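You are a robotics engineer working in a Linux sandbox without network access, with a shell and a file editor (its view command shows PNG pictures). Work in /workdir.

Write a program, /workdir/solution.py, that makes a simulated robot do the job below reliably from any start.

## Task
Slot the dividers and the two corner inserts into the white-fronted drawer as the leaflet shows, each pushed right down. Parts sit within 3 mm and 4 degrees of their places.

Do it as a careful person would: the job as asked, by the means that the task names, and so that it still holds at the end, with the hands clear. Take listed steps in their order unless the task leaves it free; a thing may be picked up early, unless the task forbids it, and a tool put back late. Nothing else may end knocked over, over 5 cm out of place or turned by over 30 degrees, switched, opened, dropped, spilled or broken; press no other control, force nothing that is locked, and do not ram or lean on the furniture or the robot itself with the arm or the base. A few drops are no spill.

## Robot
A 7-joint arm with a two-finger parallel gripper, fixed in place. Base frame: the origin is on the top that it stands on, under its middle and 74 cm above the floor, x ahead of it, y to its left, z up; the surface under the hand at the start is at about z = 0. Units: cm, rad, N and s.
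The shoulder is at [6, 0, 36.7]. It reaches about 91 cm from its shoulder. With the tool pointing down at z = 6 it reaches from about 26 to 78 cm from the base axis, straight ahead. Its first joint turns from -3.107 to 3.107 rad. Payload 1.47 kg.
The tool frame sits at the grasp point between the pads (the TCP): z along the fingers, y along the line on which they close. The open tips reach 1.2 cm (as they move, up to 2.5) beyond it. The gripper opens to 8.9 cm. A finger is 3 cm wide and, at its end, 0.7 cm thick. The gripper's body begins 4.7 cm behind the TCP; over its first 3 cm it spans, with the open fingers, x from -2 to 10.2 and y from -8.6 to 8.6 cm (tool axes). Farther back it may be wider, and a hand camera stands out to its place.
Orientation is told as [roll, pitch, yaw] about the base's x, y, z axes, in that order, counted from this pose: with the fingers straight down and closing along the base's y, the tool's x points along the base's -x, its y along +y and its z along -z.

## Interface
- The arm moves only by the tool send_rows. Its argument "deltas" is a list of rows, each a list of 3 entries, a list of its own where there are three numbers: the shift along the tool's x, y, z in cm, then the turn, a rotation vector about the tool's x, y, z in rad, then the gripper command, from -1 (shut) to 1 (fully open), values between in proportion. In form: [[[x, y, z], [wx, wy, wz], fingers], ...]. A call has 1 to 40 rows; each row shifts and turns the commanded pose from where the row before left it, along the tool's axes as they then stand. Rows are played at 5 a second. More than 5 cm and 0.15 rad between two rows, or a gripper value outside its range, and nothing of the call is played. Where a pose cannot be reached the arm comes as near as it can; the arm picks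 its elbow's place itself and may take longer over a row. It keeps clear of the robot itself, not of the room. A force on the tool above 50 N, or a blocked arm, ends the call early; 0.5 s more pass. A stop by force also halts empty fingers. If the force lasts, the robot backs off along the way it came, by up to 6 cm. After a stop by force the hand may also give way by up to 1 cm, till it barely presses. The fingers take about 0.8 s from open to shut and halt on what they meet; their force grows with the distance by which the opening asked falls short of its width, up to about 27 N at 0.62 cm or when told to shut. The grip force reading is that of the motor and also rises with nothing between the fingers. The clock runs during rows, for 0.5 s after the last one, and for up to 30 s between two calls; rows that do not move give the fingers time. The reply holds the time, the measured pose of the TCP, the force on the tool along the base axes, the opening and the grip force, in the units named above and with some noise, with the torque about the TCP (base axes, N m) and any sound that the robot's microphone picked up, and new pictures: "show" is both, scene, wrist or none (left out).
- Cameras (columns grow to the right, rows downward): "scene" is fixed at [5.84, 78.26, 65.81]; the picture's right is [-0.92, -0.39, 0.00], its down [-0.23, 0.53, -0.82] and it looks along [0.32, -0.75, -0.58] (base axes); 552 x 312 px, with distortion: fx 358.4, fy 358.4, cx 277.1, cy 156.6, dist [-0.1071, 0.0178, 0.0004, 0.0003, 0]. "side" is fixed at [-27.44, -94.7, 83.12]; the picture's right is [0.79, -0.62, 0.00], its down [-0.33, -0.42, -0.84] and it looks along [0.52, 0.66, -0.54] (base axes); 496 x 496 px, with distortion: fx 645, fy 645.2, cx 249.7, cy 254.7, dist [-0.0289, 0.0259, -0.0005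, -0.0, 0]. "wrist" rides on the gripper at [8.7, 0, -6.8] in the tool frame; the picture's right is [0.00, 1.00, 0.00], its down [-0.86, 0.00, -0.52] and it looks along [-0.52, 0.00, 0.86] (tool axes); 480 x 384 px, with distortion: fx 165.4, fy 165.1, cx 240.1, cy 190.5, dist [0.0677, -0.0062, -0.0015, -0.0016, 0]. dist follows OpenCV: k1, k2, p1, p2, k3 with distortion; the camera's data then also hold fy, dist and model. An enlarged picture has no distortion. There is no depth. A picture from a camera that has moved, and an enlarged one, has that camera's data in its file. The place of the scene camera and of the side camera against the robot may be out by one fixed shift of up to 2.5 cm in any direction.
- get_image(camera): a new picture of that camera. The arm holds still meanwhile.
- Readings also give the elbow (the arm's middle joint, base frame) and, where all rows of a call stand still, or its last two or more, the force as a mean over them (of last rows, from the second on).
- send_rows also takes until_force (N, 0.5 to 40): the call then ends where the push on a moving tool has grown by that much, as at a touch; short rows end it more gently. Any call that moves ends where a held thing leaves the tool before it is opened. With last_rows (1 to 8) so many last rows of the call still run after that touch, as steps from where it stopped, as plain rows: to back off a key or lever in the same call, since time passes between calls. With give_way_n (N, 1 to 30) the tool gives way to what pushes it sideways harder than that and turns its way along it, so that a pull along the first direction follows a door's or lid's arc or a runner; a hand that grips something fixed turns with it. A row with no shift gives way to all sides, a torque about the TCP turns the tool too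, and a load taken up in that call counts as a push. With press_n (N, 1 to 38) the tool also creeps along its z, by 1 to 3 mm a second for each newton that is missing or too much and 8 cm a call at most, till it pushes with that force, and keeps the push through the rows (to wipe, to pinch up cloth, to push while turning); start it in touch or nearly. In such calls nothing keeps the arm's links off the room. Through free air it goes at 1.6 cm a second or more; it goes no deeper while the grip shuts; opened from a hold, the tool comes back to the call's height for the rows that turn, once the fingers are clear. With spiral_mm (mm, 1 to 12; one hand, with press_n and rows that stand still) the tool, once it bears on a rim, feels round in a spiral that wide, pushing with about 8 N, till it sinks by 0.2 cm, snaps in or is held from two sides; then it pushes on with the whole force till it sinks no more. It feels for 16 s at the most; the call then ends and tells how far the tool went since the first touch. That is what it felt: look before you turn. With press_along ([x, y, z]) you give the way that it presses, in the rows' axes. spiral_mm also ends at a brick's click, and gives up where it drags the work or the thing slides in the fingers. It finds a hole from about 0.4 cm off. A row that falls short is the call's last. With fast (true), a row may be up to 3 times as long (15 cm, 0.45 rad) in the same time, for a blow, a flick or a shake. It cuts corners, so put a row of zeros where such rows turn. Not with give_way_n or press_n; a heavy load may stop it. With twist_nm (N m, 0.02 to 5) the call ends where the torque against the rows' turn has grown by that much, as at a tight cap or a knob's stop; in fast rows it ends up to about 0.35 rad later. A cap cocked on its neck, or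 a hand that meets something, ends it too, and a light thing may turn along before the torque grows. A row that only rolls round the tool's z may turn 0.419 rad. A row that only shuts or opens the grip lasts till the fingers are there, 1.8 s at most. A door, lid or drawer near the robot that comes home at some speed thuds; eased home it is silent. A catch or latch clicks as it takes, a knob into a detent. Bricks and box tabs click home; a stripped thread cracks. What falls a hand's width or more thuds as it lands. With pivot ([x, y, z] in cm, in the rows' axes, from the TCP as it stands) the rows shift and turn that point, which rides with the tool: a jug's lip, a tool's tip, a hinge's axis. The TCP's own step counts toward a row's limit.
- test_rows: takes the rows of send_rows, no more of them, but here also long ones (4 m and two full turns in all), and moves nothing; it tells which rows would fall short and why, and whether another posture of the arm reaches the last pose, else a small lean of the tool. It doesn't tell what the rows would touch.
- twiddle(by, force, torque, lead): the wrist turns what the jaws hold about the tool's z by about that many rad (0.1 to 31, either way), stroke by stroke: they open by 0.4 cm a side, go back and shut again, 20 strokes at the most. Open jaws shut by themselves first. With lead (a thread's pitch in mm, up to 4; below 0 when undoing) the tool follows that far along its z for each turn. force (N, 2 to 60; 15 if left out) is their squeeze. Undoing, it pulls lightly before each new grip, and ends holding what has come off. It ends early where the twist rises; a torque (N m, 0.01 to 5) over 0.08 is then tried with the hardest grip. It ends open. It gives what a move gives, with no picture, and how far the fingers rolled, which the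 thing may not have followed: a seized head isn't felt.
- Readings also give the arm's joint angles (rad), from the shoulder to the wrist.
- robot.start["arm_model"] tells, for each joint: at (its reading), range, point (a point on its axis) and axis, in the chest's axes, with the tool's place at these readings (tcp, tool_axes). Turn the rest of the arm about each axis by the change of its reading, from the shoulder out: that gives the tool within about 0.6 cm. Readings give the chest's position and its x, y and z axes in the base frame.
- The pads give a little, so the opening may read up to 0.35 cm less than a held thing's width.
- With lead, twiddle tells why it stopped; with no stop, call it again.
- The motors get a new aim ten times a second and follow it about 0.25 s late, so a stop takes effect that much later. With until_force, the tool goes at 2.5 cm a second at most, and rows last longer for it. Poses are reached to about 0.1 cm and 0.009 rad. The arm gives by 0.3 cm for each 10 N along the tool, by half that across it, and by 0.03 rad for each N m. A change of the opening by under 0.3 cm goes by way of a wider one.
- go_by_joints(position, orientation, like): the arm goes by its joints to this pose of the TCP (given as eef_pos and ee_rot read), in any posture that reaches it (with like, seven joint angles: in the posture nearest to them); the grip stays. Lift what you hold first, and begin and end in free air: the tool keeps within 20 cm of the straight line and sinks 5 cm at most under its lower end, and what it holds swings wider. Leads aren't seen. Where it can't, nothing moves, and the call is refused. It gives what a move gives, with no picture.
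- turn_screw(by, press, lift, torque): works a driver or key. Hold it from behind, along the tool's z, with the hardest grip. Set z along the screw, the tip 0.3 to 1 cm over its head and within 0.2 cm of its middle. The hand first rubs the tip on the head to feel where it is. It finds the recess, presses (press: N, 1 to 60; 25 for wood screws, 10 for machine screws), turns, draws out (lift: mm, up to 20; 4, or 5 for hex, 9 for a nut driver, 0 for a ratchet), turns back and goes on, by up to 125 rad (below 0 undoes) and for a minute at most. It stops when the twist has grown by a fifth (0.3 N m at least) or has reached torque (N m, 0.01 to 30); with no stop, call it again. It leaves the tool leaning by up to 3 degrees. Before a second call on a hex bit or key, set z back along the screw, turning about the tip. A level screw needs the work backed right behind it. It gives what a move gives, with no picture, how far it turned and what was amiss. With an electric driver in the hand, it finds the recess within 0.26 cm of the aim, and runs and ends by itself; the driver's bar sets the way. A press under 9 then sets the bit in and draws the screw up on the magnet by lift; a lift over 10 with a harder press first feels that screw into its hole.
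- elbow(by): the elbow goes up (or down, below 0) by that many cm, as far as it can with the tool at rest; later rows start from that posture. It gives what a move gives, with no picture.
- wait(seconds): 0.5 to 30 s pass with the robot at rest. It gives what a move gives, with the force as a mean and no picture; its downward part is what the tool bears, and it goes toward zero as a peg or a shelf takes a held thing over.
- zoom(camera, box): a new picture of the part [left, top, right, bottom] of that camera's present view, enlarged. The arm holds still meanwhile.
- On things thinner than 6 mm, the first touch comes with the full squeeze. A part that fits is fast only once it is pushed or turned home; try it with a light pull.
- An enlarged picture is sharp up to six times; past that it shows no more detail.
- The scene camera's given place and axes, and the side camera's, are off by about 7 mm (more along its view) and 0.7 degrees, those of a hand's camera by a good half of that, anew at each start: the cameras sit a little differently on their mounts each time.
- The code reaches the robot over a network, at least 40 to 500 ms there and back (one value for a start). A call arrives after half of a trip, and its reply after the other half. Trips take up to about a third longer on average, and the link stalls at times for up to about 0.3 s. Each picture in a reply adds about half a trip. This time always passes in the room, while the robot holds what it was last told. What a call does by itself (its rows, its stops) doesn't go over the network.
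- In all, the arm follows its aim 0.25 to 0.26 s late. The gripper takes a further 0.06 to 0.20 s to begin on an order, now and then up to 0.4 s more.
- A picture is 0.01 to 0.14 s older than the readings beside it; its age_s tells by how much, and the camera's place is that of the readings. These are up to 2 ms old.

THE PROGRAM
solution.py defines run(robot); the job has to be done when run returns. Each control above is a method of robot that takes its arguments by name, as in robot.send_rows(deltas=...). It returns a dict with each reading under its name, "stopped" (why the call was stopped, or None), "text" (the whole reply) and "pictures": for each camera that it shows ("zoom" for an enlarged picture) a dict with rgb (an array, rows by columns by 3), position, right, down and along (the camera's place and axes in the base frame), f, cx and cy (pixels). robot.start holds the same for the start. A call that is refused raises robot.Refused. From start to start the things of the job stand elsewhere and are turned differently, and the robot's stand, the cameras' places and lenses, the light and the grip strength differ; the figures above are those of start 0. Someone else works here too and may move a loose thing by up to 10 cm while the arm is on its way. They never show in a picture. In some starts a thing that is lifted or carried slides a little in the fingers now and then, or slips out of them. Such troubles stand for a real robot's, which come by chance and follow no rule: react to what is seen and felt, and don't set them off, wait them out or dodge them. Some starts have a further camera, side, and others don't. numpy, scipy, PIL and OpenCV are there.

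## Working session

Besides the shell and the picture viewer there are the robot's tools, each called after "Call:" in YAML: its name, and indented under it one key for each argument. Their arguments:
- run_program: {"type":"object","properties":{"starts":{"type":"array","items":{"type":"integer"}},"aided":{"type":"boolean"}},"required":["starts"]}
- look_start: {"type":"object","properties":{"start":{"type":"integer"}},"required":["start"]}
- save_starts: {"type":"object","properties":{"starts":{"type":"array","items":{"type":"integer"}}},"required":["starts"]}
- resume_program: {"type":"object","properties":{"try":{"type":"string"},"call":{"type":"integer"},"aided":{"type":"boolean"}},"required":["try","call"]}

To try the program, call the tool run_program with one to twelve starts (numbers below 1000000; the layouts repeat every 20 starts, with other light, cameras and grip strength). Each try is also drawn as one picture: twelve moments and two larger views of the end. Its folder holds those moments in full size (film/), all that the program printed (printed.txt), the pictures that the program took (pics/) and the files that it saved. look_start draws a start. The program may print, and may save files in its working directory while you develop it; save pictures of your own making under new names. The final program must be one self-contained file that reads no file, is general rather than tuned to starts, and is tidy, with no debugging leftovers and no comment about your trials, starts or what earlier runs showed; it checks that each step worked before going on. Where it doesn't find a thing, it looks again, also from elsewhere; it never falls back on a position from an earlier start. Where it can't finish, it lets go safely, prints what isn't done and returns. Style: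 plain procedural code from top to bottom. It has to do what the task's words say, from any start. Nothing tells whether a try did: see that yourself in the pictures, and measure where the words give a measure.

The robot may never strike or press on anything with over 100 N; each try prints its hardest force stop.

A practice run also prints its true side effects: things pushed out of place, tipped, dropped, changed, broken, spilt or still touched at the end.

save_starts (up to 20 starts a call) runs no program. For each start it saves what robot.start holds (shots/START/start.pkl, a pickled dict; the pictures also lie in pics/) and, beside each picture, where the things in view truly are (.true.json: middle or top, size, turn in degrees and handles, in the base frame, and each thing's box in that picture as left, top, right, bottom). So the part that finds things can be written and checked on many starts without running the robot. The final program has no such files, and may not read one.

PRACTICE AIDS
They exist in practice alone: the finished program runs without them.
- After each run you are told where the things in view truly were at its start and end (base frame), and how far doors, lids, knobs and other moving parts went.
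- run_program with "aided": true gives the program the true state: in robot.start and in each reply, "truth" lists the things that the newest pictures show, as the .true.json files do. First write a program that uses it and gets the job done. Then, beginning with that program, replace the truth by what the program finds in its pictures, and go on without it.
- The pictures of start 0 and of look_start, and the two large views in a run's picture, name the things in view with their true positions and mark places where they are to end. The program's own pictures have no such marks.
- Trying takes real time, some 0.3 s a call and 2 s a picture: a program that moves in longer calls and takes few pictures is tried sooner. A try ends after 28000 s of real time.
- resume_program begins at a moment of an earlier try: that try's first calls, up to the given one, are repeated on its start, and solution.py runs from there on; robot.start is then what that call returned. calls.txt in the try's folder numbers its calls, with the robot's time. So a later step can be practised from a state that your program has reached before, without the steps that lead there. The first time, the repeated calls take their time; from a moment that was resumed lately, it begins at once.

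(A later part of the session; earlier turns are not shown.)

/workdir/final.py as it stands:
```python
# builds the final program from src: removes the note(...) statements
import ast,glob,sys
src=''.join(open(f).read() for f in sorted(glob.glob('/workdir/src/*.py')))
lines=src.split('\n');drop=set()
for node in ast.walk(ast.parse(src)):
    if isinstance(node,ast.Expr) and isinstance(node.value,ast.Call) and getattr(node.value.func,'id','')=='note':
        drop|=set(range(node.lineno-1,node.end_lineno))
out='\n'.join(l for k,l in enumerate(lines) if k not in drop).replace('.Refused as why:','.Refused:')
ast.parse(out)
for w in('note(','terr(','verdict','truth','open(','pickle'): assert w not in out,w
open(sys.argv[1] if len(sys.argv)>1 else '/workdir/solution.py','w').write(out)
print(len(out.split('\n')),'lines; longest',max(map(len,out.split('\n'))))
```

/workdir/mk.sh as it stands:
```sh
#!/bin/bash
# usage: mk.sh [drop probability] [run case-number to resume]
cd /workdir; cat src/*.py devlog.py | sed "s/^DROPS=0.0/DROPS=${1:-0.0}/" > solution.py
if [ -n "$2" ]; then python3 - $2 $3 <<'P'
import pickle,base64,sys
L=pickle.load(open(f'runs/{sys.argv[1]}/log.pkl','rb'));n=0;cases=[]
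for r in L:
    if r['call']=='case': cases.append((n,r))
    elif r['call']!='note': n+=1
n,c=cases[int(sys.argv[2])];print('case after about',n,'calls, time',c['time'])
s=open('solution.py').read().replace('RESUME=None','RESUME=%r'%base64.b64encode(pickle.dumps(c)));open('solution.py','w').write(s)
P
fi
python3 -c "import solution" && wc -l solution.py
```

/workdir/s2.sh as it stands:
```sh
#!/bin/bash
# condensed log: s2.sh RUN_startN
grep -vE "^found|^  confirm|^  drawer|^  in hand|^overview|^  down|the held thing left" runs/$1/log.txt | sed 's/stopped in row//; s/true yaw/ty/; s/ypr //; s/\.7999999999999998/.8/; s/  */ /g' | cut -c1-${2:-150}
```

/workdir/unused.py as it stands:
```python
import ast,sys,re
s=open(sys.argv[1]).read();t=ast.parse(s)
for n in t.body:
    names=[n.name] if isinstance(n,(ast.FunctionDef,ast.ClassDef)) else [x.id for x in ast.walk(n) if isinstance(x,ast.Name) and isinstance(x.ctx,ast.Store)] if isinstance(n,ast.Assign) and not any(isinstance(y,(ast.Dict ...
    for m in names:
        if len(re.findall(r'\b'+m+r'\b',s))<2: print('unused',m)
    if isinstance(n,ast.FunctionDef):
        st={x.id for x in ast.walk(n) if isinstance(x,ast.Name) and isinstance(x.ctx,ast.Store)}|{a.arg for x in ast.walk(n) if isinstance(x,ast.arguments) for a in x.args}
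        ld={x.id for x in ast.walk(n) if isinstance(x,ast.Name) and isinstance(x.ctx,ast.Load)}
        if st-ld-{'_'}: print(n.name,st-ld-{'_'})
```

View /workdir/runs/031_start108/film.png

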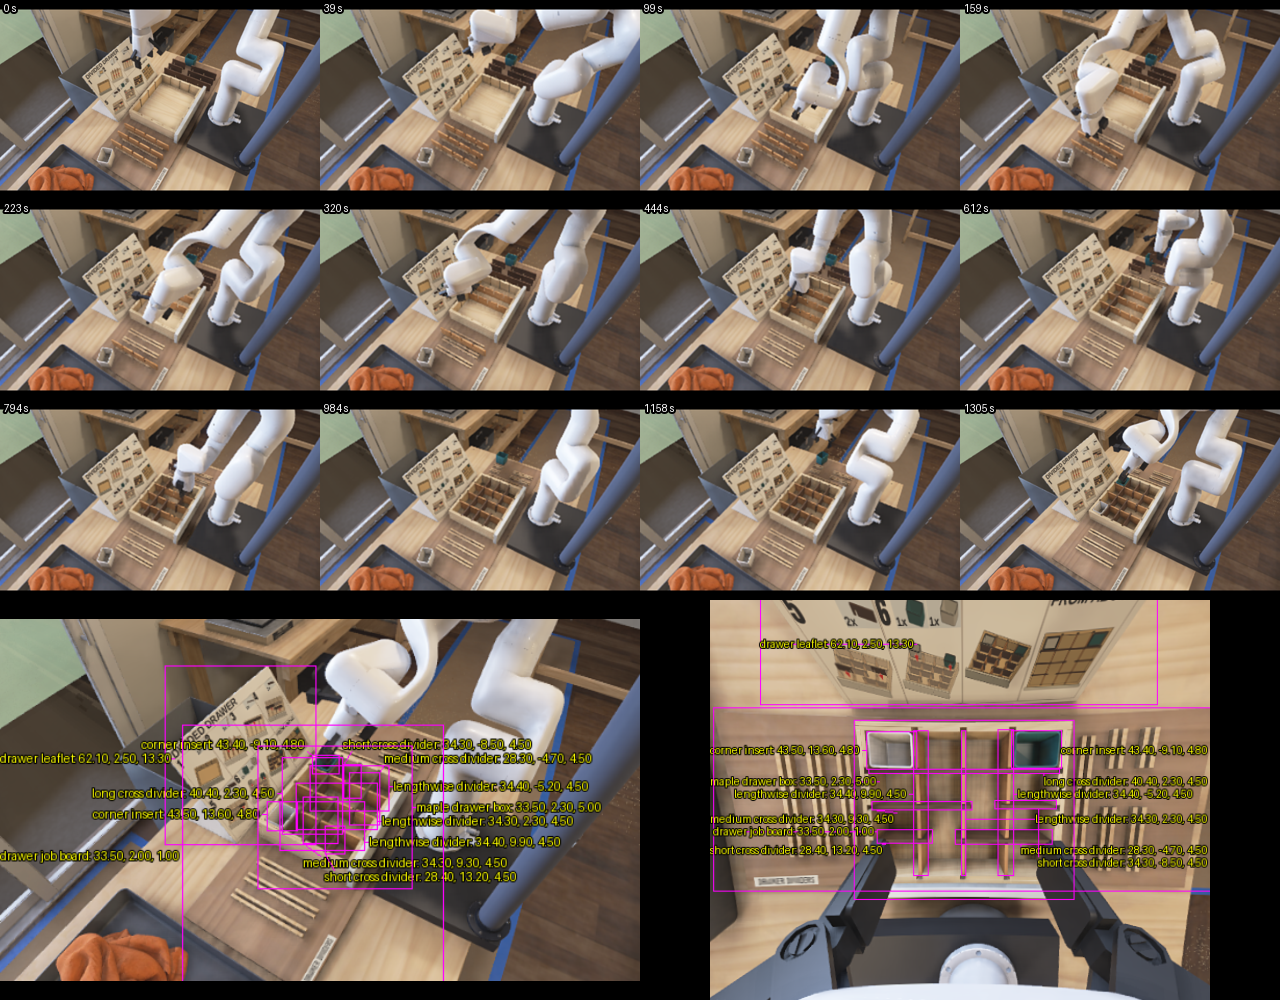

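```bash
cd /workdir && ./s2.sh 031_start108 | sed -n '/^teal/,$p' | head -50; ./s2.sh 031_start104 | sed -n '/^teal/,$p' | head -12; grep "^  drawer" runs/031_start108/log.txt
```

```text
teal 910.0
 hover 0.12 920.2 slant 0.0 grasp [0. 0. 2.8] 5.4 7.2 to [43.42 -9.15 4.82]
 EMPTY 0.0
teal 933.1
 search 0 1.03 0.54 at [ 44.7 -37.2 3.9] [178 -2 1] err [-0.1 -0.01 -0.1 ] ty -2 tilt 0 961.8
 search 1 1.17 0.49 at [ 44.8 -37.2 4. ] [178 0 0] err [-0.04 -0.01 0.02] ty -2 tilt 0 999.3
 hover 0.13 1015.5 slant 0.0 grasp [0. 0. 2.8] 5.4 7.2 to [43.42 -9.15 4.82]
 LOST 0.02 [44.78, -37.2, 16.65] 1030.9
teal 1030.9
 search 0 1.22 0.5 at [ 44.7 -37.2 4. ] [-130 0 0] err [-0.07 -0.05 0.02] ty 50 tilt 0 1060.7
 hover 0.12 1073.5 slant 0.0 grasp [0. 0. 2.8] 5.4 7.2 to [43.42 -9.15 4.82]
 LOST 0.0 [44.53, -31.21, 16.67] 1087.5
teal 1087.5
 search 0 1.1 0.58 at [ 44.6 -37.5 4. ] [-102 0 0] err [-0. 0.04 0.02] ty 78 tilt 0 1115.7
 search 1 1.11 0.51 at [ 44.6 -37.5 4. ] [78 0 0] err [-0.02 0.02 0.02] ty 78 tilt 0 1148.0
 hover 0.11 1159.8 slant 0.0 grasp [0. 0. 2.8] 5.4 7.2 to [43.42 -9.15 4.82]
 cup in hand 0.59 0.59 at [43.4 -9.3 13.9] [89 -1 0] err [-0.07 -0.12 -0.14] ty 89 tilt 0
 sink 2.5 -0.09 [0.0, 0.02, 0.0]
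 sink 4 -0.07 [0.01, -0.01, 0.02]
 before at [43.4 -9.1 4.8] [90 0 0] err [-0.01 0.08 0.02] ty 89 tilt 0
 after [0.4, -0.7, 2.3] [ 0.12 -0.44 -0.03] at [43.4 -9.1 4.8] [90 0 0] err [-0.11 -0.02 0.02] ty 90 tilt 0
 pressed -0.01 1199.8
white 1199.8
 hover 0.13 1215.3 slant 0.0 grasp [0. 0. 2.8] 5.4 7.2 to [43.53 13.68 4.82]
 cup in hand 0.54 0.54 at [43.5 13.5 14. ] [89 0 0] err [-0.02 0.04 0.01] ty -90 tilt 1
 sink 2.5 0.1 [0.01, 0.0, 0.0]
 sink 4 -0.07 [-0.03, -0.02, 0.01]
 before at [43.5 13.7 4.8] [90 0 0] err [-0.02 -0.01 0.02] ty -91 tilt 0
 after [0.4, 0.3, 3.3] [-0.06 0.33 -0.01] at [43.5 13.7 4.8] [90 0 0] err [-0.12 0.09 0.02] ty -91 tilt 0
 pressed 0.01 1257.6
 inspect lengthwise 0.81 0.07
 inspect lengthwise 0.76 0.04
 inspect lengthwise 0.77 0.07
 inspect long 0.76 0.02
 inspect medium 0.81 0.18
 inspect medium 0.72 0.08
 inspect short 0.74 0.14
 inspect short 0.77 0.13
 inspect teal 0.79 0.2
 inspect white 0.93 0.07
VERDICT ok 1304.1
end None
teal 733.2
 hover 0.12 745.8 slant 0.0 grasp [0. 0. 2.8] 5.4 7.2 to [ 43.53 -14.41 4.82]
 EMPTY 0.04
teal 758.1
 search 0 1.18 0.56 at [ 30. -41.8 4. ] [-180 0 1] err [ 0.02 0.01 -0.02] ty 0 tilt 0 781.6
 search 1 1.34 0.62 at [ 30. -41.8 4. ] [-180 -1 0] err [-0.03 -0.03 0. ] ty 0 tilt 0 815.1
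 hover 0.13 829.1 slant 1.0 grasp [0. 0. 2.8] 5.4 7.2 to [ 43.53 -14.41 4.82]
 cup in hand 0.64 0.64 at [ 43.5 -14.5 13.9] [-90 1 0] err [-0. -0.09 -0.13] ty 90 tilt 0
 sink 2.5 -0.06 [-0.01, 0.05, -0.01]
 sink 4 0.01 [0.0, -0.01, -0.03]
 before at [ 43.5 -14.4 4.8] [-90 0 0] err [ 0.1 -0.19 0.02] ty 90 tilt 0
 after [0.2, -1.0, 3.3] [ 0.07 -0.34 -0.01] at [ 43.5 -14.4 4.8] [-90 0 0] err [0.1 0.11 0.02] ty 90 tilt 0
  drawer [ 0.01 -0.02] -0.01 0.79
  drawer [0.01 0.  ] 0.01 0.81
  drawer [-0.03  0.02] 0.01 0.84
  drawer [ 0.04 -0.02] -0.04 0.79
  drawer [-0.    0.32] -0.4 0.71
  drawer [0.02 0.02] -0.31 0.79
  drawer [-0.02 -0.01] -0.3 0.76
  drawer [ 0.04 -0.04] -0.29 0.77
  drawer [-0.01  0.04] -0.33 0.83
  drawer [-0.04  0.  ] -0.3 0.68
```

```bash
cd /workdir && python3 final.py && python3 unused.py solution.py && python3 -c "import solution" && mkdir -p old/src032 && cp src/*.py old/src032/ && cp solution.py old/final032.py && grep -nE "note|truth|pickle|open\(|print\(" solution.py; md5sum solution.py
```

```text
1731 lines; longest 120
510:    """The tones at every second pixel of a view. Also notes the depth of the hand there."""
1599:    """Push a part in its seat right down with the fingertips, and note whether it then is as low as it should be."""
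1729:        print(f"Stopped: {reason}. Not fitted: {left or 'none'}.")
77bd74c786497a5a884a984fbc749c77  solution.py
```

Call:
run_program:
  starts: [110,111,112,113,114,115,116,117,118,119,120,121]

```text
start 110: the program ran to its end; ended at 626 s after 319 calls; force stops 0; side effects: none; picture: runs/032_start110/film.png
truly, at the start (base frame, cm): lengthwise divider middle [33.5, 4.8, 3.7], turned 0.0 degrees; lengthwise divider middle [33.5, 10.0, 3.7], turned 0.0 degrees; lengthwise divider middle [33.5, 15.2, 3.7], turned 0.0 degrees; long cross divider middle [33.5, -40.8, 3.7], turned 0.0 degrees; medium cross divider middle [26.7, -46.0, 3.7], turned 0.0 degrees; medium cross divider middle [26.7, -51.2, 3.7], turned 0.0 degrees; short cross divider middle [44.0, -46.0, 3.7], turned 0.0 degrees; short cross divider middle [44.0, -51.2, 3.7], turned 0.0 degrees; corner insert middle [35.2, 21.9, 4.0], turned 26.0 degrees; corner insert middle [36.2, -59.2, 4.0], turned -171.0 degrees; maple drawer box middle [33.4, -18.0, 5.0], turned -90.0 degrees; drawer leaflet middle [61.8, -18.0, 13.3], turned -90.0 degrees; drawer job board middle [33.5, -18.0, 1.0], turned -90.0 degrees
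truly, at the end (base frame, cm): lengthwise divider middle [34.3, -25.5, 4.5], turned 0.0 degrees; lengthwise divider middle [34.4, -18.0, 4.5], turned 0.0 degrees; lengthwise divider middle [34.3, -10.5, 4.5], turned 0.0 degrees; long cross divider middle [40.3, -18.0, 4.5], turned 90.0 degrees; medium cross divider middle [34.3, -11.0, 4.5], turned -90.0 degrees; medium cross divider middle [28.3, -25.0, 4.5], turned 90.0 degrees; short cross divider middle [28.3, -7.2, 4.5], turned -90.0 degrees; short cross divider middle [34.3, -28.8, 4.5], turned 90.0 degrees; corner insert middle [43.6, -6.6, 4.8], turned -90.0 degrees; corner insert middle [43.5, -29.3, 4.8], turned -91.0 degrees; maple drawer box middle [33.5, -18.0, 5.0], turned -90.0 degrees; drawer job board middle [33.5, -18.0, 1.0], turned -90.0 degrees; drawer leaflet middle [61.8, -18.0, 13.3], turned -90.0 degrees

start 111: the program ran to its end; ended at 912 s after 448 calls; force stops 0; side effects: none; picture: runs/032_start111/film.png
truly, at the start (base frame, cm): lengthwise divider middle [33.5, 14.8, 3.7], turned 0.0 degrees; lengthwise divider middle [33.5, 20.0, 3.7], turned 0.0 degrees; lengthwise divider middle [33.5, 25.2, 3.7], turned 0.0 degrees; long cross divider middle [33.5, -30.8, 3.7], turned 0.0 degrees; medium cross divider middle [26.7, -36.0, 3.7], turned 0.0 degrees; medium cross divider middle [26.7, -41.2, 3.7], turned 0.0 degrees; short cross divider middle [44.0, -36.0, 3.7], turned 0.0 degrees; short cross divider middle [44.0, -41.2, 3.7], turned 0.0 degrees; corner insert middle [36.2, 31.7, 4.0], turned 73.0 degrees; corner insert middle [40.6, -47.4, 4.0], turned 13.0 degrees; drawer leaflet middle [62.5, -8.8, 13.3], turned -91.0 degrees; maple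 drawer box middle [33.5, -8.0, 5.0], turned -90.0 degrees; drawer job board middle [33.5, -8.0, 1.0], turned -90.0 degrees
truly, at the end (base frame, cm): lengthwise divider middle [34.4, -15.5, 4.5], turned 0.0 degrees; lengthwise divider middle [34.4, -8.0, 4.5], turned 0.0 degrees; lengthwise divider middle [34.3, -0.4, 4.5], turned 0.0 degrees; long cross divider middle [40.4, -7.9, 4.5], turned 90.0 degrees; medium cross divider middle [34.3, -1.0, 4.5], turned -90.0 degrees; medium cross divider middle [28.4, -15.0, 4.5], turned 90.0 degrees; short cross divider middle [28.3, 2.9, 4.5], turned -90.0 degrees; short cross divider middle [34.4, -18.8, 4.5], turned 90.0 degrees; corner insert middle [43.6, 3.4, 4.8], turned 90.0 degrees; corner insert middle [43.5, -19.4, 4.8], turned 90.0 degrees; maple drawer box middle [33.5, -7.9, 5.0], turned -90.0 degrees; drawer job board middle [33.5, -8.0, 1.0], turned -90.0 degrees; drawer leaflet middle [62.5, -8.8, 13.3], turned -91.0 degrees

start 112: the program ran to its end; ended at 940 s after 482 calls; force stops 0; side effects: none; picture: runs/032_start112/film.png
truly, at the start (base frame, cm): lengthwise divider middle [33.5, 19.8, 3.7], turned 0.0 degrees; lengthwise divider middle [33.5, 25.0, 3.7], turned 0.0 degrees; lengthwise divider middle [33.5, 30.2, 3.7], turned 0.0 degrees; long cross divider middle [33.5, -25.8, 3.7], turned 0.0 degrees; medium cross divider middle [26.7, -31.0, 3.7], turned 0.0 degrees; medium cross divider middle [26.7, -36.2, 3.7], turned 0.0 degrees; short cross divider middle [44.0, -31.0, 3.7], turned 0.0 degrees; short cross divider middle [44.0, -36.2, 3.7], turned 0.0 degrees; corner insert middle [36.2, 38.6, 4.0], turned -167.0 degrees; corner insert middle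 [36.9, -41.5, 4.0], turned 161.0 degrees; maple drawer box middle [33.5, -3.0, 5.0], turned -90.0 degrees; drawer job board middle [33.5, -3.0, 1.0], turned -90.0 degrees; drawer leaflet middle [62.4, -4.3, 13.3], turned -89.0 degrees
truly, at the end (base frame, cm): lengthwise divider middle [34.4, -10.5, 4.5], turned 0.0 degrees; lengthwise divider middle [34.4, -3.0, 4.5], turned 0.0 degrees; lengthwise divider middle [34.3, 4.5, 4.5], turned 0.0 degrees; long cross divider middle [40.3, -3.0, 4.5], turned 90.0 degrees; medium cross divider middle [34.4, 4.0, 4.5], turned -90.0 degrees; medium cross divider middle [28.4, -10.0, 4.5], turned 90.0 degrees; short cross divider middle [28.4, 7.8, 4.5], turned -90.0 degrees; short cross divider middle [34.4, -13.8, 4.5], turned 90.0 degrees; corner insert middle [43.3, 8.4, 4.8], turned -90.0 degrees; corner insert middle [43.6, -14.4, 4.8], turned -90.0 degrees; maple drawer box middle [33.5, -3.0, 5.0], turned -90.0 degrees; drawer job board middle [33.5, -3.0, 1.0], turned -90.0 degrees; drawer leaflet middle [62.4, -4.3, 13.3], turned -89.0 degrees

start 113: the program ran to its end; ended at 649 s after 307 calls; force stops 0; side effects: none; picture: runs/032_start113/film.png
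truly, at the start (base frame, cm): lengthwise divider middle [33.5, 14.8, 3.7], turned 0.0 degrees; lengthwise divider middle [33.5, 20.0, 3.7], turned 0.0 degrees; lengthwise divider middle [33.5, 25.2, 3.7], turned 0.0 degrees; long cross divider middle [33.5, -30.8, 3.7], turned 0.0 degrees; medium cross divider middle [26.7, -36.0, 3.7], turned 0.0 degrees; medium cross divider middle [26.7, -41.2, 3.7], turned 0.0 degrees; short cross divider middle [44.0, -36.0, 3.7], turned 0.0 degrees; short cross divider middle [44.0, -41.2, 3.7], turned 0.0 degrees; corner insert middle [45.8, 32.2, 4.0], turned 48.0 degrees; corner insert middle [38.7, -49.2, 4.0], turned -44.0 degrees; drawer leaflet middle [62.3, -7.5, 13.3], turned -89.0 degrees; maple drawer box middle [33.5, -8.0, 5.0], turned -90.0 degrees; drawer job board middle [33.5, -8.0, 1.0], turned -90.0 degrees
truly, at the end (base frame, cm): lengthwise divider middle [34.4, -15.5, 4.5], turned 0.0 degrees; lengthwise divider middle [34.4, -8.0, 4.5], turned 0.0 degrees; lengthwise divider middle [34.3, -0.4, 4.5], turned 0.0 degrees; long cross divider middle [40.4, -8.0, 4.5], turned 90.0 degrees; medium cross divider middle [34.4, -1.0, 4.5], turned -90.0 degrees; medium cross divider middle [28.4, -15.1, 4.5], turned 90.0 degrees; short cross divider middle [28.3, 2.8, 4.5], turned -90.0 degrees; short cross divider middle [34.4, -18.8, 4.5], turned 90.0 degrees; corner insert middle [43.5, 3.4, 4.8], turned 90.0 degrees; corner insert middle [43.6, -19.3, 4.8], turned 90.0 degrees; maple drawer box middle [33.5, -8.0, 5.0], turned -90.0 degrees; drawer job board middle [33.5, -8.0, 1.0], turned -90.0 degrees; drawer leaflet middle [62.3, -7.5, 13.3], turned -89.0 degrees

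start 114: the program ran to its end; ended at 588 s after 296 calls; force stops 0; side effects: none; picture: runs/032_start114/film.png
truly, at the start (base frame, cm): lengthwise divider middle [33.5, 14.8, 3.7], turned 0.0 degrees; lengthwise divider middle [33.5, 20.0, 3.7], turned 0.0 degrees; lengthwise divider middle [33.5, 25.2, 3.7], turned 0.0 degrees; long cross divider middle [33.5, -30.8, 3.7], turned 0.0 degrees; medium cross divider middle [26.7, -36.0, 3.7], turned 0.0 degrees; medium cross divider middle [26.7, -41.2, 3.7], turned 0.0 degrees; short cross divider middle [44.0, -36.0, 3.7], turned 0.0 degrees; short cross divider middle [44.0, -41.2, 3.7], turned 0.0 degrees; corner insert middle [41.7, 30.9, 4.0], turned 85.0 degrees; corner insert middle [40.8, -50.0, 4.0], turned 12.0 degrees; maple drawer box middle [33.5, -8.0, 5.0], turned -90.0 degrees; drawer leaflet middle [61.8, -8.0, 13.3], turned -90.0 degrees; drawer job board middle [33.5, -8.0, 1.0], turned -90.0 degrees
truly, at the end (base frame, cm): lengthwise divider middle [34.4, -15.5, 4.5], turned 0.0 degrees; lengthwise divider middle [34.4, -8.0, 4.5], turned 0.0 degrees; lengthwise divider middle [34.3, -0.5, 4.5], turned 0.0 degrees; long cross divider middle [40.3, -8.0, 4.5], turned 90.0 degrees; medium cross divider middle [34.3, -1.0, 4.5], turned -90.0 degrees; medium cross divider middle [28.4, -15.0, 4.5], turned 90.0 degrees; short cross divider middle [28.3, 2.7, 4.5], turned -90.0 degrees; short cross divider middle [34.3, -18.8, 4.5], turned 90.0 degrees; corner insert middle [43.6, 3.4, 4.8], turned 90.0 degrees; corner insert middle [43.5, -19.3, 4.8], turned 90.0 degrees; maple drawer box middle [33.5, -8.0, 5.0], turned -90.0 degrees; drawer job board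 middle [33.5, -8.0, 1.0], turned -90.0 degrees; drawer leaflet middle [61.8, -8.0, 13.3], turned -90.0 degrees

start 115: the program ran to its end; ended at 566 s after 299 calls; force stops 0; side effects: none; picture: runs/032_start115/film.png
truly, at the start (base frame, cm): lengthwise divider middle [33.5, 14.8, 3.7], turned 0.0 degrees; lengthwise divider middle [33.5, 20.0, 3.7], turned 0.0 degrees; lengthwise divider middle [33.5, 25.2, 3.7], turned 0.0 degrees; long cross divider middle [33.5, -30.8, 3.7], turned 0.0 degrees; medium cross divider middle [26.7, -36.0, 3.7], turned 0.0 degrees; medium cross divider middle [26.7, -41.2, 3.7], turned 0.0 degrees; short cross divider middle [44.0, -36.0, 3.7], turned 0.0 degrees; short cross divider middle [44.0, -41.2, 3.7], turned 0.0 degrees; corner insert middle [37.0, 31.5, 4.0], turned 47.0 degrees; corner insert middle [38.5, -48.2, 4.0], turned 0.0 degrees; drawer leaflet middle [61.8, -8.0, 13.3], turned -90.0 degrees; maple drawer box middle [33.5, -8.0, 5.0], turned -90.0 degrees; drawer job board middle [33.5, -8.0, 1.0], turned -90.0 degrees
truly, at the end (base frame, cm): lengthwise divider middle [34.3, -15.5, 4.5], turned 0.0 degrees; lengthwise divider middle [34.3, -8.0, 4.5], turned 0.0 degrees; lengthwise divider middle [34.3, -0.5, 4.5], turned 0.0 degrees; long cross divider middle [40.3, -8.0, 4.5], turned 90.0 degrees; medium cross divider middle [34.3, -1.0, 4.5], turned -90.0 degrees; medium cross divider middle [28.3, -15.1, 4.5], turned 90.0 degrees; short cross divider middle [28.3, 2.8, 4.5], turned -90.0 degrees; short cross divider middle [34.3, -18.8, 4.5], turned 90.0 degrees; corner insert middle [43.4, 3.6, 4.8], turned -90.0 degrees; corner insert middle [43.5, -19.3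, 4.8], turned 91.0 degrees; maple drawer box middle [33.5, -8.0, 5.0], turned -90.0 degrees; drawer job board middle [33.5, -8.0, 1.0], turned -90.0 degrees; drawer leaflet middle [61.8, -8.0, 13.3], turned -90.0 degrees

start 116: the program ran to its end; ended at 719 s after 332 calls; force stops 0; side effects: none; picture: runs/032_start116/film.png
truly, at the start (base frame, cm): lengthwise divider middle [33.5, 14.8, 3.7], turned 0.0 degrees; lengthwise divider middle [33.5, 20.0, 3.7], turned 0.0 degrees; lengthwise divider middle [33.5, 25.2, 3.7], turned 0.0 degrees; long cross divider middle [33.5, -30.8, 3.7], turned 0.0 degrees; medium cross divider middle [26.7, -36.0, 3.7], turned 0.0 degrees; medium cross divider middle [26.7, -41.2, 3.7], turned 0.0 degrees; short cross divider middle [44.0, -36.0, 3.7], turned 0.0 degrees; short cross divider middle [44.0, -41.2, 3.7], turned 0.0 degrees; corner insert middle [44.6, 31.6, 4.0], turned 131.0 degrees; corner insert middle [35.5, -49.2, 4.0], turned 17.0 degrees; drawer leaflet middle [62.0, -8.0, 13.3], turned -91.0 degrees; maple drawer box middle [33.5, -8.0, 5.0], turned -90.0 degrees; drawer job board middle [33.5, -8.0, 1.0], turned -90.0 degrees
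truly, at the end (base frame, cm): lengthwise divider middle [34.3, -15.4, 4.5], turned 0.0 degrees; lengthwise divider middle [34.3, -7.9, 4.5], turned 0.0 degrees; lengthwise divider middle [34.3, -0.4, 4.5], turned 0.0 degrees; long cross divider middle [40.3, -8.0, 4.5], turned 90.0 degrees; medium cross divider middle [34.3, -0.9, 4.5], turned -90.0 degrees; medium cross divider middle [28.3, -14.9, 4.5], turned 90.0 degrees; short cross divider middle [28.2, 2.9, 4.5], turned -90.0 degrees; short cross divider middle [34.3, -18.7, 4.5], turned 90.0 degrees; corner insert middle [43.6, 3.4, 4.8], turned 90.0 degrees; corner insert middle [43.6, -19.4, 4.8], turned 90.0 degrees; drawer leaflet middle [62.0, -8.0, 13.3], turned -91.0 degrees; maple drawer box middle [33.5, -8.0, 5.0], turned -90.0 degrees; drawer job board middle [33.5, -8.0, 1.0], turned -90.0 degrees

start 117: the program ran to its end; ended at 709 s after 309 calls; force stops 0; side effects: none; picture: runs/032_start117/film.png
truly, at the start (base frame, cm): lengthwise divider middle [33.5, 9.8, 3.7], turned 0.0 degrees; lengthwise divider middle [33.5, 15.0, 3.7], turned 0.0 degrees; lengthwise divider middle [33.5, 20.2, 3.7], turned 0.0 degrees; long cross divider middle [33.5, -35.8, 3.7], turned 0.0 degrees; medium cross divider middle [26.7, -41.0, 3.7], turned 0.0 degrees; medium cross divider middle [26.7, -46.2, 3.7], turned 0.0 degrees; short cross divider middle [44.0, -41.0, 3.7], turned 0.0 degrees; short cross divider middle [44.0, -46.2, 3.7], turned 0.0 degrees; corner insert middle [38.5, 27.2, 4.0], turned 0.0 degrees; corner insert middle [38.5, -53.2, 4.0], turned 0.0 degrees; maple drawer box middle [33.5, -13.0, 5.0], turned -90.0 degrees; drawer job board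 middle [33.5, -13.0, 1.0], turned -90.0 degrees; drawer leaflet middle [61.8, -13.0, 13.3], turned -90.0 degrees
truly, at the end (base frame, cm): lengthwise divider middle [34.3, -20.5, 4.5], turned 0.0 degrees; lengthwise divider middle [34.3, -13.0, 4.5], turned 0.0 degrees; lengthwise divider middle [34.3, -5.5, 4.5], turned 0.0 degrees; long cross divider middle [40.3, -13.0, 4.5], turned 90.0 degrees; medium cross divider middle [34.3, -6.0, 4.5], turned -90.0 degrees; medium cross divider middle [28.3, -20.1, 4.5], turned 90.0 degrees; short cross divider middle [28.2, -2.3, 4.5], turned -90.0 degrees; short cross divider middle [34.3, -23.8, 4.5], turned 90.0 degrees; corner insert middle [43.5, -1.6, 4.8], turned -90.0 degrees; corner insert middle [43.5, -24.4, 4.8], turned 90.0 degrees; maple drawer box middle [33.5, -13.0, 5.0], turned -90.0 degrees; drawer job board middle [33.5, -13.0, 1.0], turned -90.0 degrees; drawer leaflet middle [61.8, -13.0, 13.3], turned -90.0 degrees

start 118: the program ran to its end; ended at 736 s after 345 calls; force stops 0; side effects: none; picture: runs/032_start118/film.png
truly, at the start (base frame, cm): lengthwise divider middle [33.5, 14.8, 3.7], turned 0.0 degrees; lengthwise divider middle [33.5, 20.0, 3.7], turned 0.0 degrees; lengthwise divider middle [33.5, 25.2, 3.7], turned 0.0 degrees; long cross divider middle [33.5, -30.8, 3.7], turned 0.0 degrees; medium cross divider middle [26.7, -36.0, 3.7], turned 0.0 degrees; medium cross divider middle [26.7, -41.2, 3.7], turned 0.0 degrees; short cross divider middle [44.0, -36.0, 3.7], turned 0.0 degrees; short cross divider middle [44.0, -41.2, 3.7], turned 0.0 degrees; corner insert middle [38.5, 32.2, 4.0], turned 0.0 degrees; corner insert middle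 [38.5, -48.2, 4.0], turned 0.0 degrees; maple drawer box middle [33.5, -8.0, 5.0], turned -90.0 degrees; drawer leaflet middle [61.8, -8.0, 13.3], turned -90.0 degrees; drawer job board middle [33.5, -8.0, 1.0], turned -90.0 degrees
truly, at the end (base frame, cm): lengthwise divider middle [34.3, -15.4, 4.5], turned 0.0 degrees; lengthwise divider middle [34.3, -8.0, 4.5], turned 0.0 degrees; lengthwise divider middle [34.3, -0.5, 4.5], turned 0.0 degrees; long cross divider middle [40.3, -8.0, 4.5], turned 90.0 degrees; medium cross divider middle [34.3, -1.0, 4.5], turned -90.0 degrees; medium cross divider middle [28.3, -15.0, 4.5], turned 90.0 degrees; short cross divider middle [28.3, 2.8, 4.5], turned -90.0 degrees; short cross divider middle [34.3, -18.7, 4.5], turned 90.0 degrees; corner insert middle [43.3, 3.4, 4.8], turned -90.0 degrees; corner insert middle [43.4, -19.4, 4.8], turned 90.0 degrees; drawer leaflet middle [61.8, -8.0, 13.3], turned -90.0 degrees; maple drawer box middle [33.5, -8.0, 5.0], turned -90.0 degrees; drawer job board middle [33.5, -8.0, 1.0], turned -90.0 degrees

start 119: the program ran to its end; ended at 730 s after 412 calls; force stops 0; side effects: none; picture: runs/032_start119/film.png
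truly, at the start (base frame, cm): lengthwise divider middle [33.5, 4.8, 3.7], turned 0.0 degrees; lengthwise divider middle [33.5, 10.0, 3.7], turned 0.0 degrees; lengthwise divider middle [33.5, 15.2, 3.7], turned 0.0 degrees; long cross divider middle [33.5, -40.8, 3.7], turned 0.0 degrees; medium cross divider middle [26.7, -46.0, 3.7], turned 0.0 degrees; medium cross divider middle [26.7, -51.2, 3.7], turned 0.0 degrees; short cross divider middle [44.0, -46.0, 3.7], turned 0.0 degrees; short cross divider middle [44.0, -51.2, 3.7], turned 0.0 degrees; corner insert middle [37.9, 20.8, 4.0], turned -180.0 degrees; corner insert middle [38.5, -58.2, 4.0], turned 0.0 degrees; maple drawer box middle [33.5, -18.0, 5.0], turned -90.0 degrees; drawer job board middle [33.5, -18.0, 1.0], turned -90.0 degrees; drawer leaflet middle [62.6, -19.2, 13.3], turned -89.0 degrees
truly, at the end (base frame, cm): lengthwise divider middle [34.3, -25.5, 4.5], turned 0.0 degrees; lengthwise divider middle [34.4, -18.0, 4.5], turned 0.0 degrees; lengthwise divider middle [34.3, -10.5, 4.5], turned 0.0 degrees; long cross divider middle [40.3, -18.0, 4.5], turned 90.0 degrees; medium cross divider middle [34.3, -11.0, 4.5], turned -90.0 degrees; medium cross divider middle [28.4, -25.0, 4.5], turned 90.0 degrees; short cross divider middle [28.3, -7.2, 4.5], turned -90.0 degrees; short cross divider middle [34.3, -28.7, 4.5], turned 90.0 degrees; corner insert middle [43.6, -6.5, 4.8], turned 90.0 degrees; corner insert middle [43.5, -29.3, 4.8], turned 90.0 degrees; maple drawer box middle [33.5, -18.0, 5.0], turned -90.0 degrees; drawer job board middle [33.5, -18.0, 1.0], turned -90.0 degrees; drawer leaflet middle [62.6, -19.2, 13.3], turned -89.0 degrees

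start 120: the program ran to its end; ended at 584 s after 315 calls; force stops 0; side effects: none; picture: runs/032_start120/film.png
truly, at the start (base frame, cm): lengthwise divider middle [33.5, 24.8, 3.7], turned 0.0 degrees; lengthwise divider middle [33.5, 30.0, 3.7], turned 0.0 degrees; lengthwise divider middle [33.5, 35.2, 3.7], turned 0.0 degrees; long cross divider middle [33.5, -20.8, 3.7], turned 0.0 degrees; medium cross divider middle [26.7, -26.0, 3.7], turned 0.0 degrees; medium cross divider middle [26.7, -31.2, 3.7], turned 0.0 degrees; short cross divider middle [44.0, -26.0, 3.7], turned 0.0 degrees; short cross divider middle [44.0, -31.2, 3.7], turned 0.0 degrees; corner insert middle [44.9, 40.7, 4.0], turned -102.0 degrees; corner insert middle [42.2, -37.8, 4.0], turned 118.0 degrees; drawer leaflet middle [61.8, 2.0, 13.3], turned -90.0 degrees; maple drawer box middle [33.4, 2.0, 5.0], turned -90.0 degrees; drawer job board middle [33.5, 2.0, 1.0], turned -90.0 degrees
truly, at the end (base frame, cm): lengthwise divider middle [34.4, -5.5, 4.5], turned 0.0 degrees; lengthwise divider middle [34.3, 2.0, 4.5], turned 0.0 degrees; lengthwise divider middle [34.4, 9.5, 4.5], turned 0.0 degrees; long cross divider middle [40.3, 2.0, 4.5], turned 90.0 degrees; medium cross divider middle [34.3, 9.0, 4.5], turned -90.0 degrees; medium cross divider middle [28.3, -5.0, 4.5], turned 90.0 degrees; short cross divider middle [28.4, 12.7, 4.5], turned -90.0 degrees; short cross divider middle [34.4, -8.8, 4.5], turned 89.0 degrees; corner insert middle [43.5, 13.6, 4.8], turned -90.0 degrees; corner insert middle [43.5, -9.4, 4.8], turned -90.0 degrees; maple drawer box middle [33.5, 2.0, 5.0], turned -90.0 degrees; drawer job board middle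 [33.5, 2.0, 1.0], turned -90.0 degrees; drawer leaflet middle [61.8, 2.0, 13.3], turned -90.0 degrees

start 121: the program ran to its end; ended at 713 s after 348 calls; force stops 0; side effects: none; picture: runs/032_start121/film.png
truly, at the start (base frame, cm): lengthwise divider middle [33.5, 4.8, 3.7], turned 0.0 degrees; lengthwise divider middle [33.5, 10.0, 3.7], turned 0.0 degrees; lengthwise divider middle [33.5, 15.2, 3.7], turned 0.0 degrees; long cross divider middle [33.5, -40.8, 3.7], turned 0.0 degrees; medium cross divider middle [26.7, -46.0, 3.7], turned 0.0 degrees; medium cross divider middle [26.7, -51.2, 3.7], turned 0.0 degrees; short cross divider middle [44.0, -46.0, 3.7], turned 0.0 degrees; short cross divider middle [44.0, -51.2, 3.7], turned 0.0 degrees; corner insert middle [47.0, 21.6, 4.0], turned -124.0 degrees; corner insert middle [35.6, -60.6, 4.0], turned 99.0 degrees; crew t-shirt middle [23.0, 41.7, 4.6]
truly, at the end (base frame, cm): lengthwise divider middle [34.4, -25.5, 4.5], turned 0.0 degrees; lengthwise divider middle [34.3, -18.0, 4.5], turned 0.0 degrees; lengthwise divider middle [34.3, -10.5, 4.5], turned 0.0 degrees; long cross divider middle [40.3, -18.0, 4.5], turned 90.0 degrees; medium cross divider middle [34.3, -11.0, 4.5], turned -90.0 degrees; medium cross divider middle [28.3, -25.0, 4.5], turned 90.0 degrees; short cross divider middle [28.4, -7.3, 4.5], turned -90.0 degrees; short cross divider middle [34.4, -28.7, 4.5], turned 90.0 degrees; corner insert middle [43.6, -6.6, 4.8], turned 90.0 degrees; corner insert middle [43.5, -29.3, 4.8], turned -90.0 degrees; maple drawer box middle [33.5, -18.0, 5.0], turned -90.0 degrees; drawer job board middle [33.5, -18.0, 1.0], turned -90.0 degrees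; drawer leaflet middle [61.8, -18.0, 13.3], turned -90.0 degrees
```

```bash
cd /workdir && ls runs/032_start111 runs/032_start111/film | head -30; head -c 700 runs/032_start111/calls.txt; echo; for d in runs/032_start*; do echo "$d printed:[$(cat $d/printed.txt | head -3)] zooms $(grep -c zoom $d/calls.txt) left $(grep -c 'left the tool' $d/calls.txt) thud $(grep -c thud $d/calls.txt) blocked $(grep -c blocked $d/calls.txt)"; done
```

```text
runs/032_start111:
calls.txt
film
film.png
pics
printed.txt
solution.py

runs/032_start111/film:
00_0s.png
01_24s.png
02_85s.png
03_113s.png
04_162s.png
05_207s.png
06_287s.png
07_362s.png
08_514s.png
09_634s.png
10_829s.png
11_912s.png
1 3.6 s go_by_joints
2 4.7 s go_by_joints
3 6.5 s send_rows
4 6.7 s get_image
5 9.6 s go_by_joints
6 12.1 s go_by_joints
7 14.7 s send_rows
8 14.9 s get_image
9 16.6 s go_by_joints
10 18.4 s send_rows
11 18.7 s get_image
12 20.5 s go_by_joints
13 22.2 s go_by_joints
14 23.9 s send_rows
15 24.3 s get_image
16 26.4 s go_by_joints
17 28.3 s go_by_joints
18 30.1 s send_rows
19 30.3 s get_image
20 32.5 s go_by_joints
21 34.5 s go_by_joints
22 36.4 s send_rows
23 36.6 s get_image
24 38.8 s go_by_joints
25 40.7 s go_by_joints
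26 42.6 s go_by_joints
27 44.4 s go_by_joints
28 46.2 s go_by_joints
29 48.0 s send_rows
30 48.3 s get_image
31 50.3 s go_by_joints
32 52.1 s go_by_joints
33 53.9 s send_rows

runs/032_start110 printed:[] zooms 0 left 0 thud 0 blocked 0
runs/032_start111 printed:[] zooms 20 left 0 thud 0 blocked 0
runs/032_start112 printed:[] zooms 20 left 0 thud 0 blocked 0
runs/032_start113 printed:[] zooms 0 left 0 thud 0 blocked 0
runs/032_start114 printed:[] zooms 0 left 0 thud 0 blocked 0
runs/032_start115 printed:[] zooms 0 left 0 thud 0 blocked 0
runs/032_start116 printed:[] zooms 4 left 0 thud 0 blocked 0
runs/032_start117 printed:[] zooms 0 left 0 thud 0 blocked 0
runs/032_start118 printed:[] zooms 4 left 0 thud 0 blocked 0
runs/032_start119 printed:[] zooms 12 left 0 thud 0 blocked 0
runs/032_start120 printed:[] zooms 0 left 0 thud 0 blocked 0
runs/032_start121 printed:[] zooms 4 left 0 thud 0 blocked 0
```

```bash
cd /workdir && ls runs/032_start111/pics | grep -i zoom | head -4; python3 - <<'E'
import glob,cv2,numpy as np
ims=[]
for s in (111,112,116,118,119,121):
    Z=sorted(glob.glob(f'runs/032_start{s}/pics/*zoom*.png'))
    T=[l.split()[1] for l in open(f'runs/032_start{s}/calls.txt') if 'zoom' in l]
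    print(s,len(Z),T[::4])
    for f,t in list(zip(Z,T))[::4]:
        im=cv2.resize(cv2.imread(f),(320,256));cv2.putText(im,f'{s} {t}s',(5,20),0,0.7,(0,255,255),2);ims.append(im)
while len(ims)%4: ims.append(np.zeros((256,320,3),np.uint8))
if ims: cv2.imwrite('v/z032.png',np.vstack([np.hstack(ims[k:k+4]) for k in range(0,len(ims),4)]))
E
```

```text
189_zoom.json
189_zoom.png
194_zoom.json
194_zoom.png
111 20 ['324.7', '368.5', '442.7', '525.9', '604.9']
112 20 ['594.7', '650.1', '688.2', '761.0', '829.4']
116 4 ['596.6']
118 4 ['616.2']
119 12 ['218.9', '606.0', '641.4']
121 4 ['602.8']
```

View /workdir/v/z032.png

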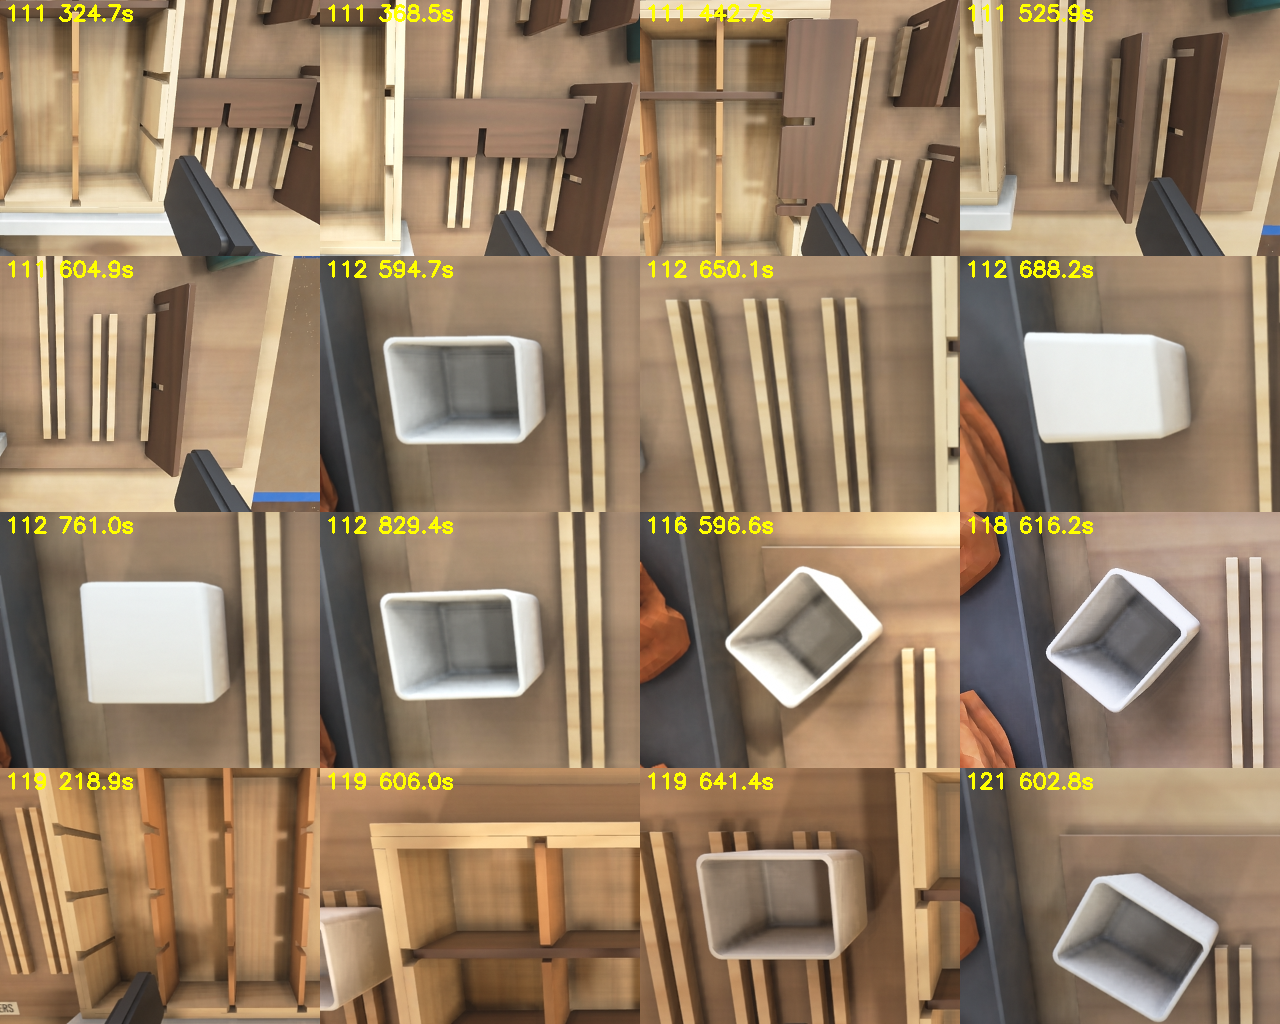

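```bash
cd /workdir && ./mk.sh; df -h /workdir | tail -1
```

```text
1848 solution.py
/dev/vda        252G  4.6G   77G   6% /
```

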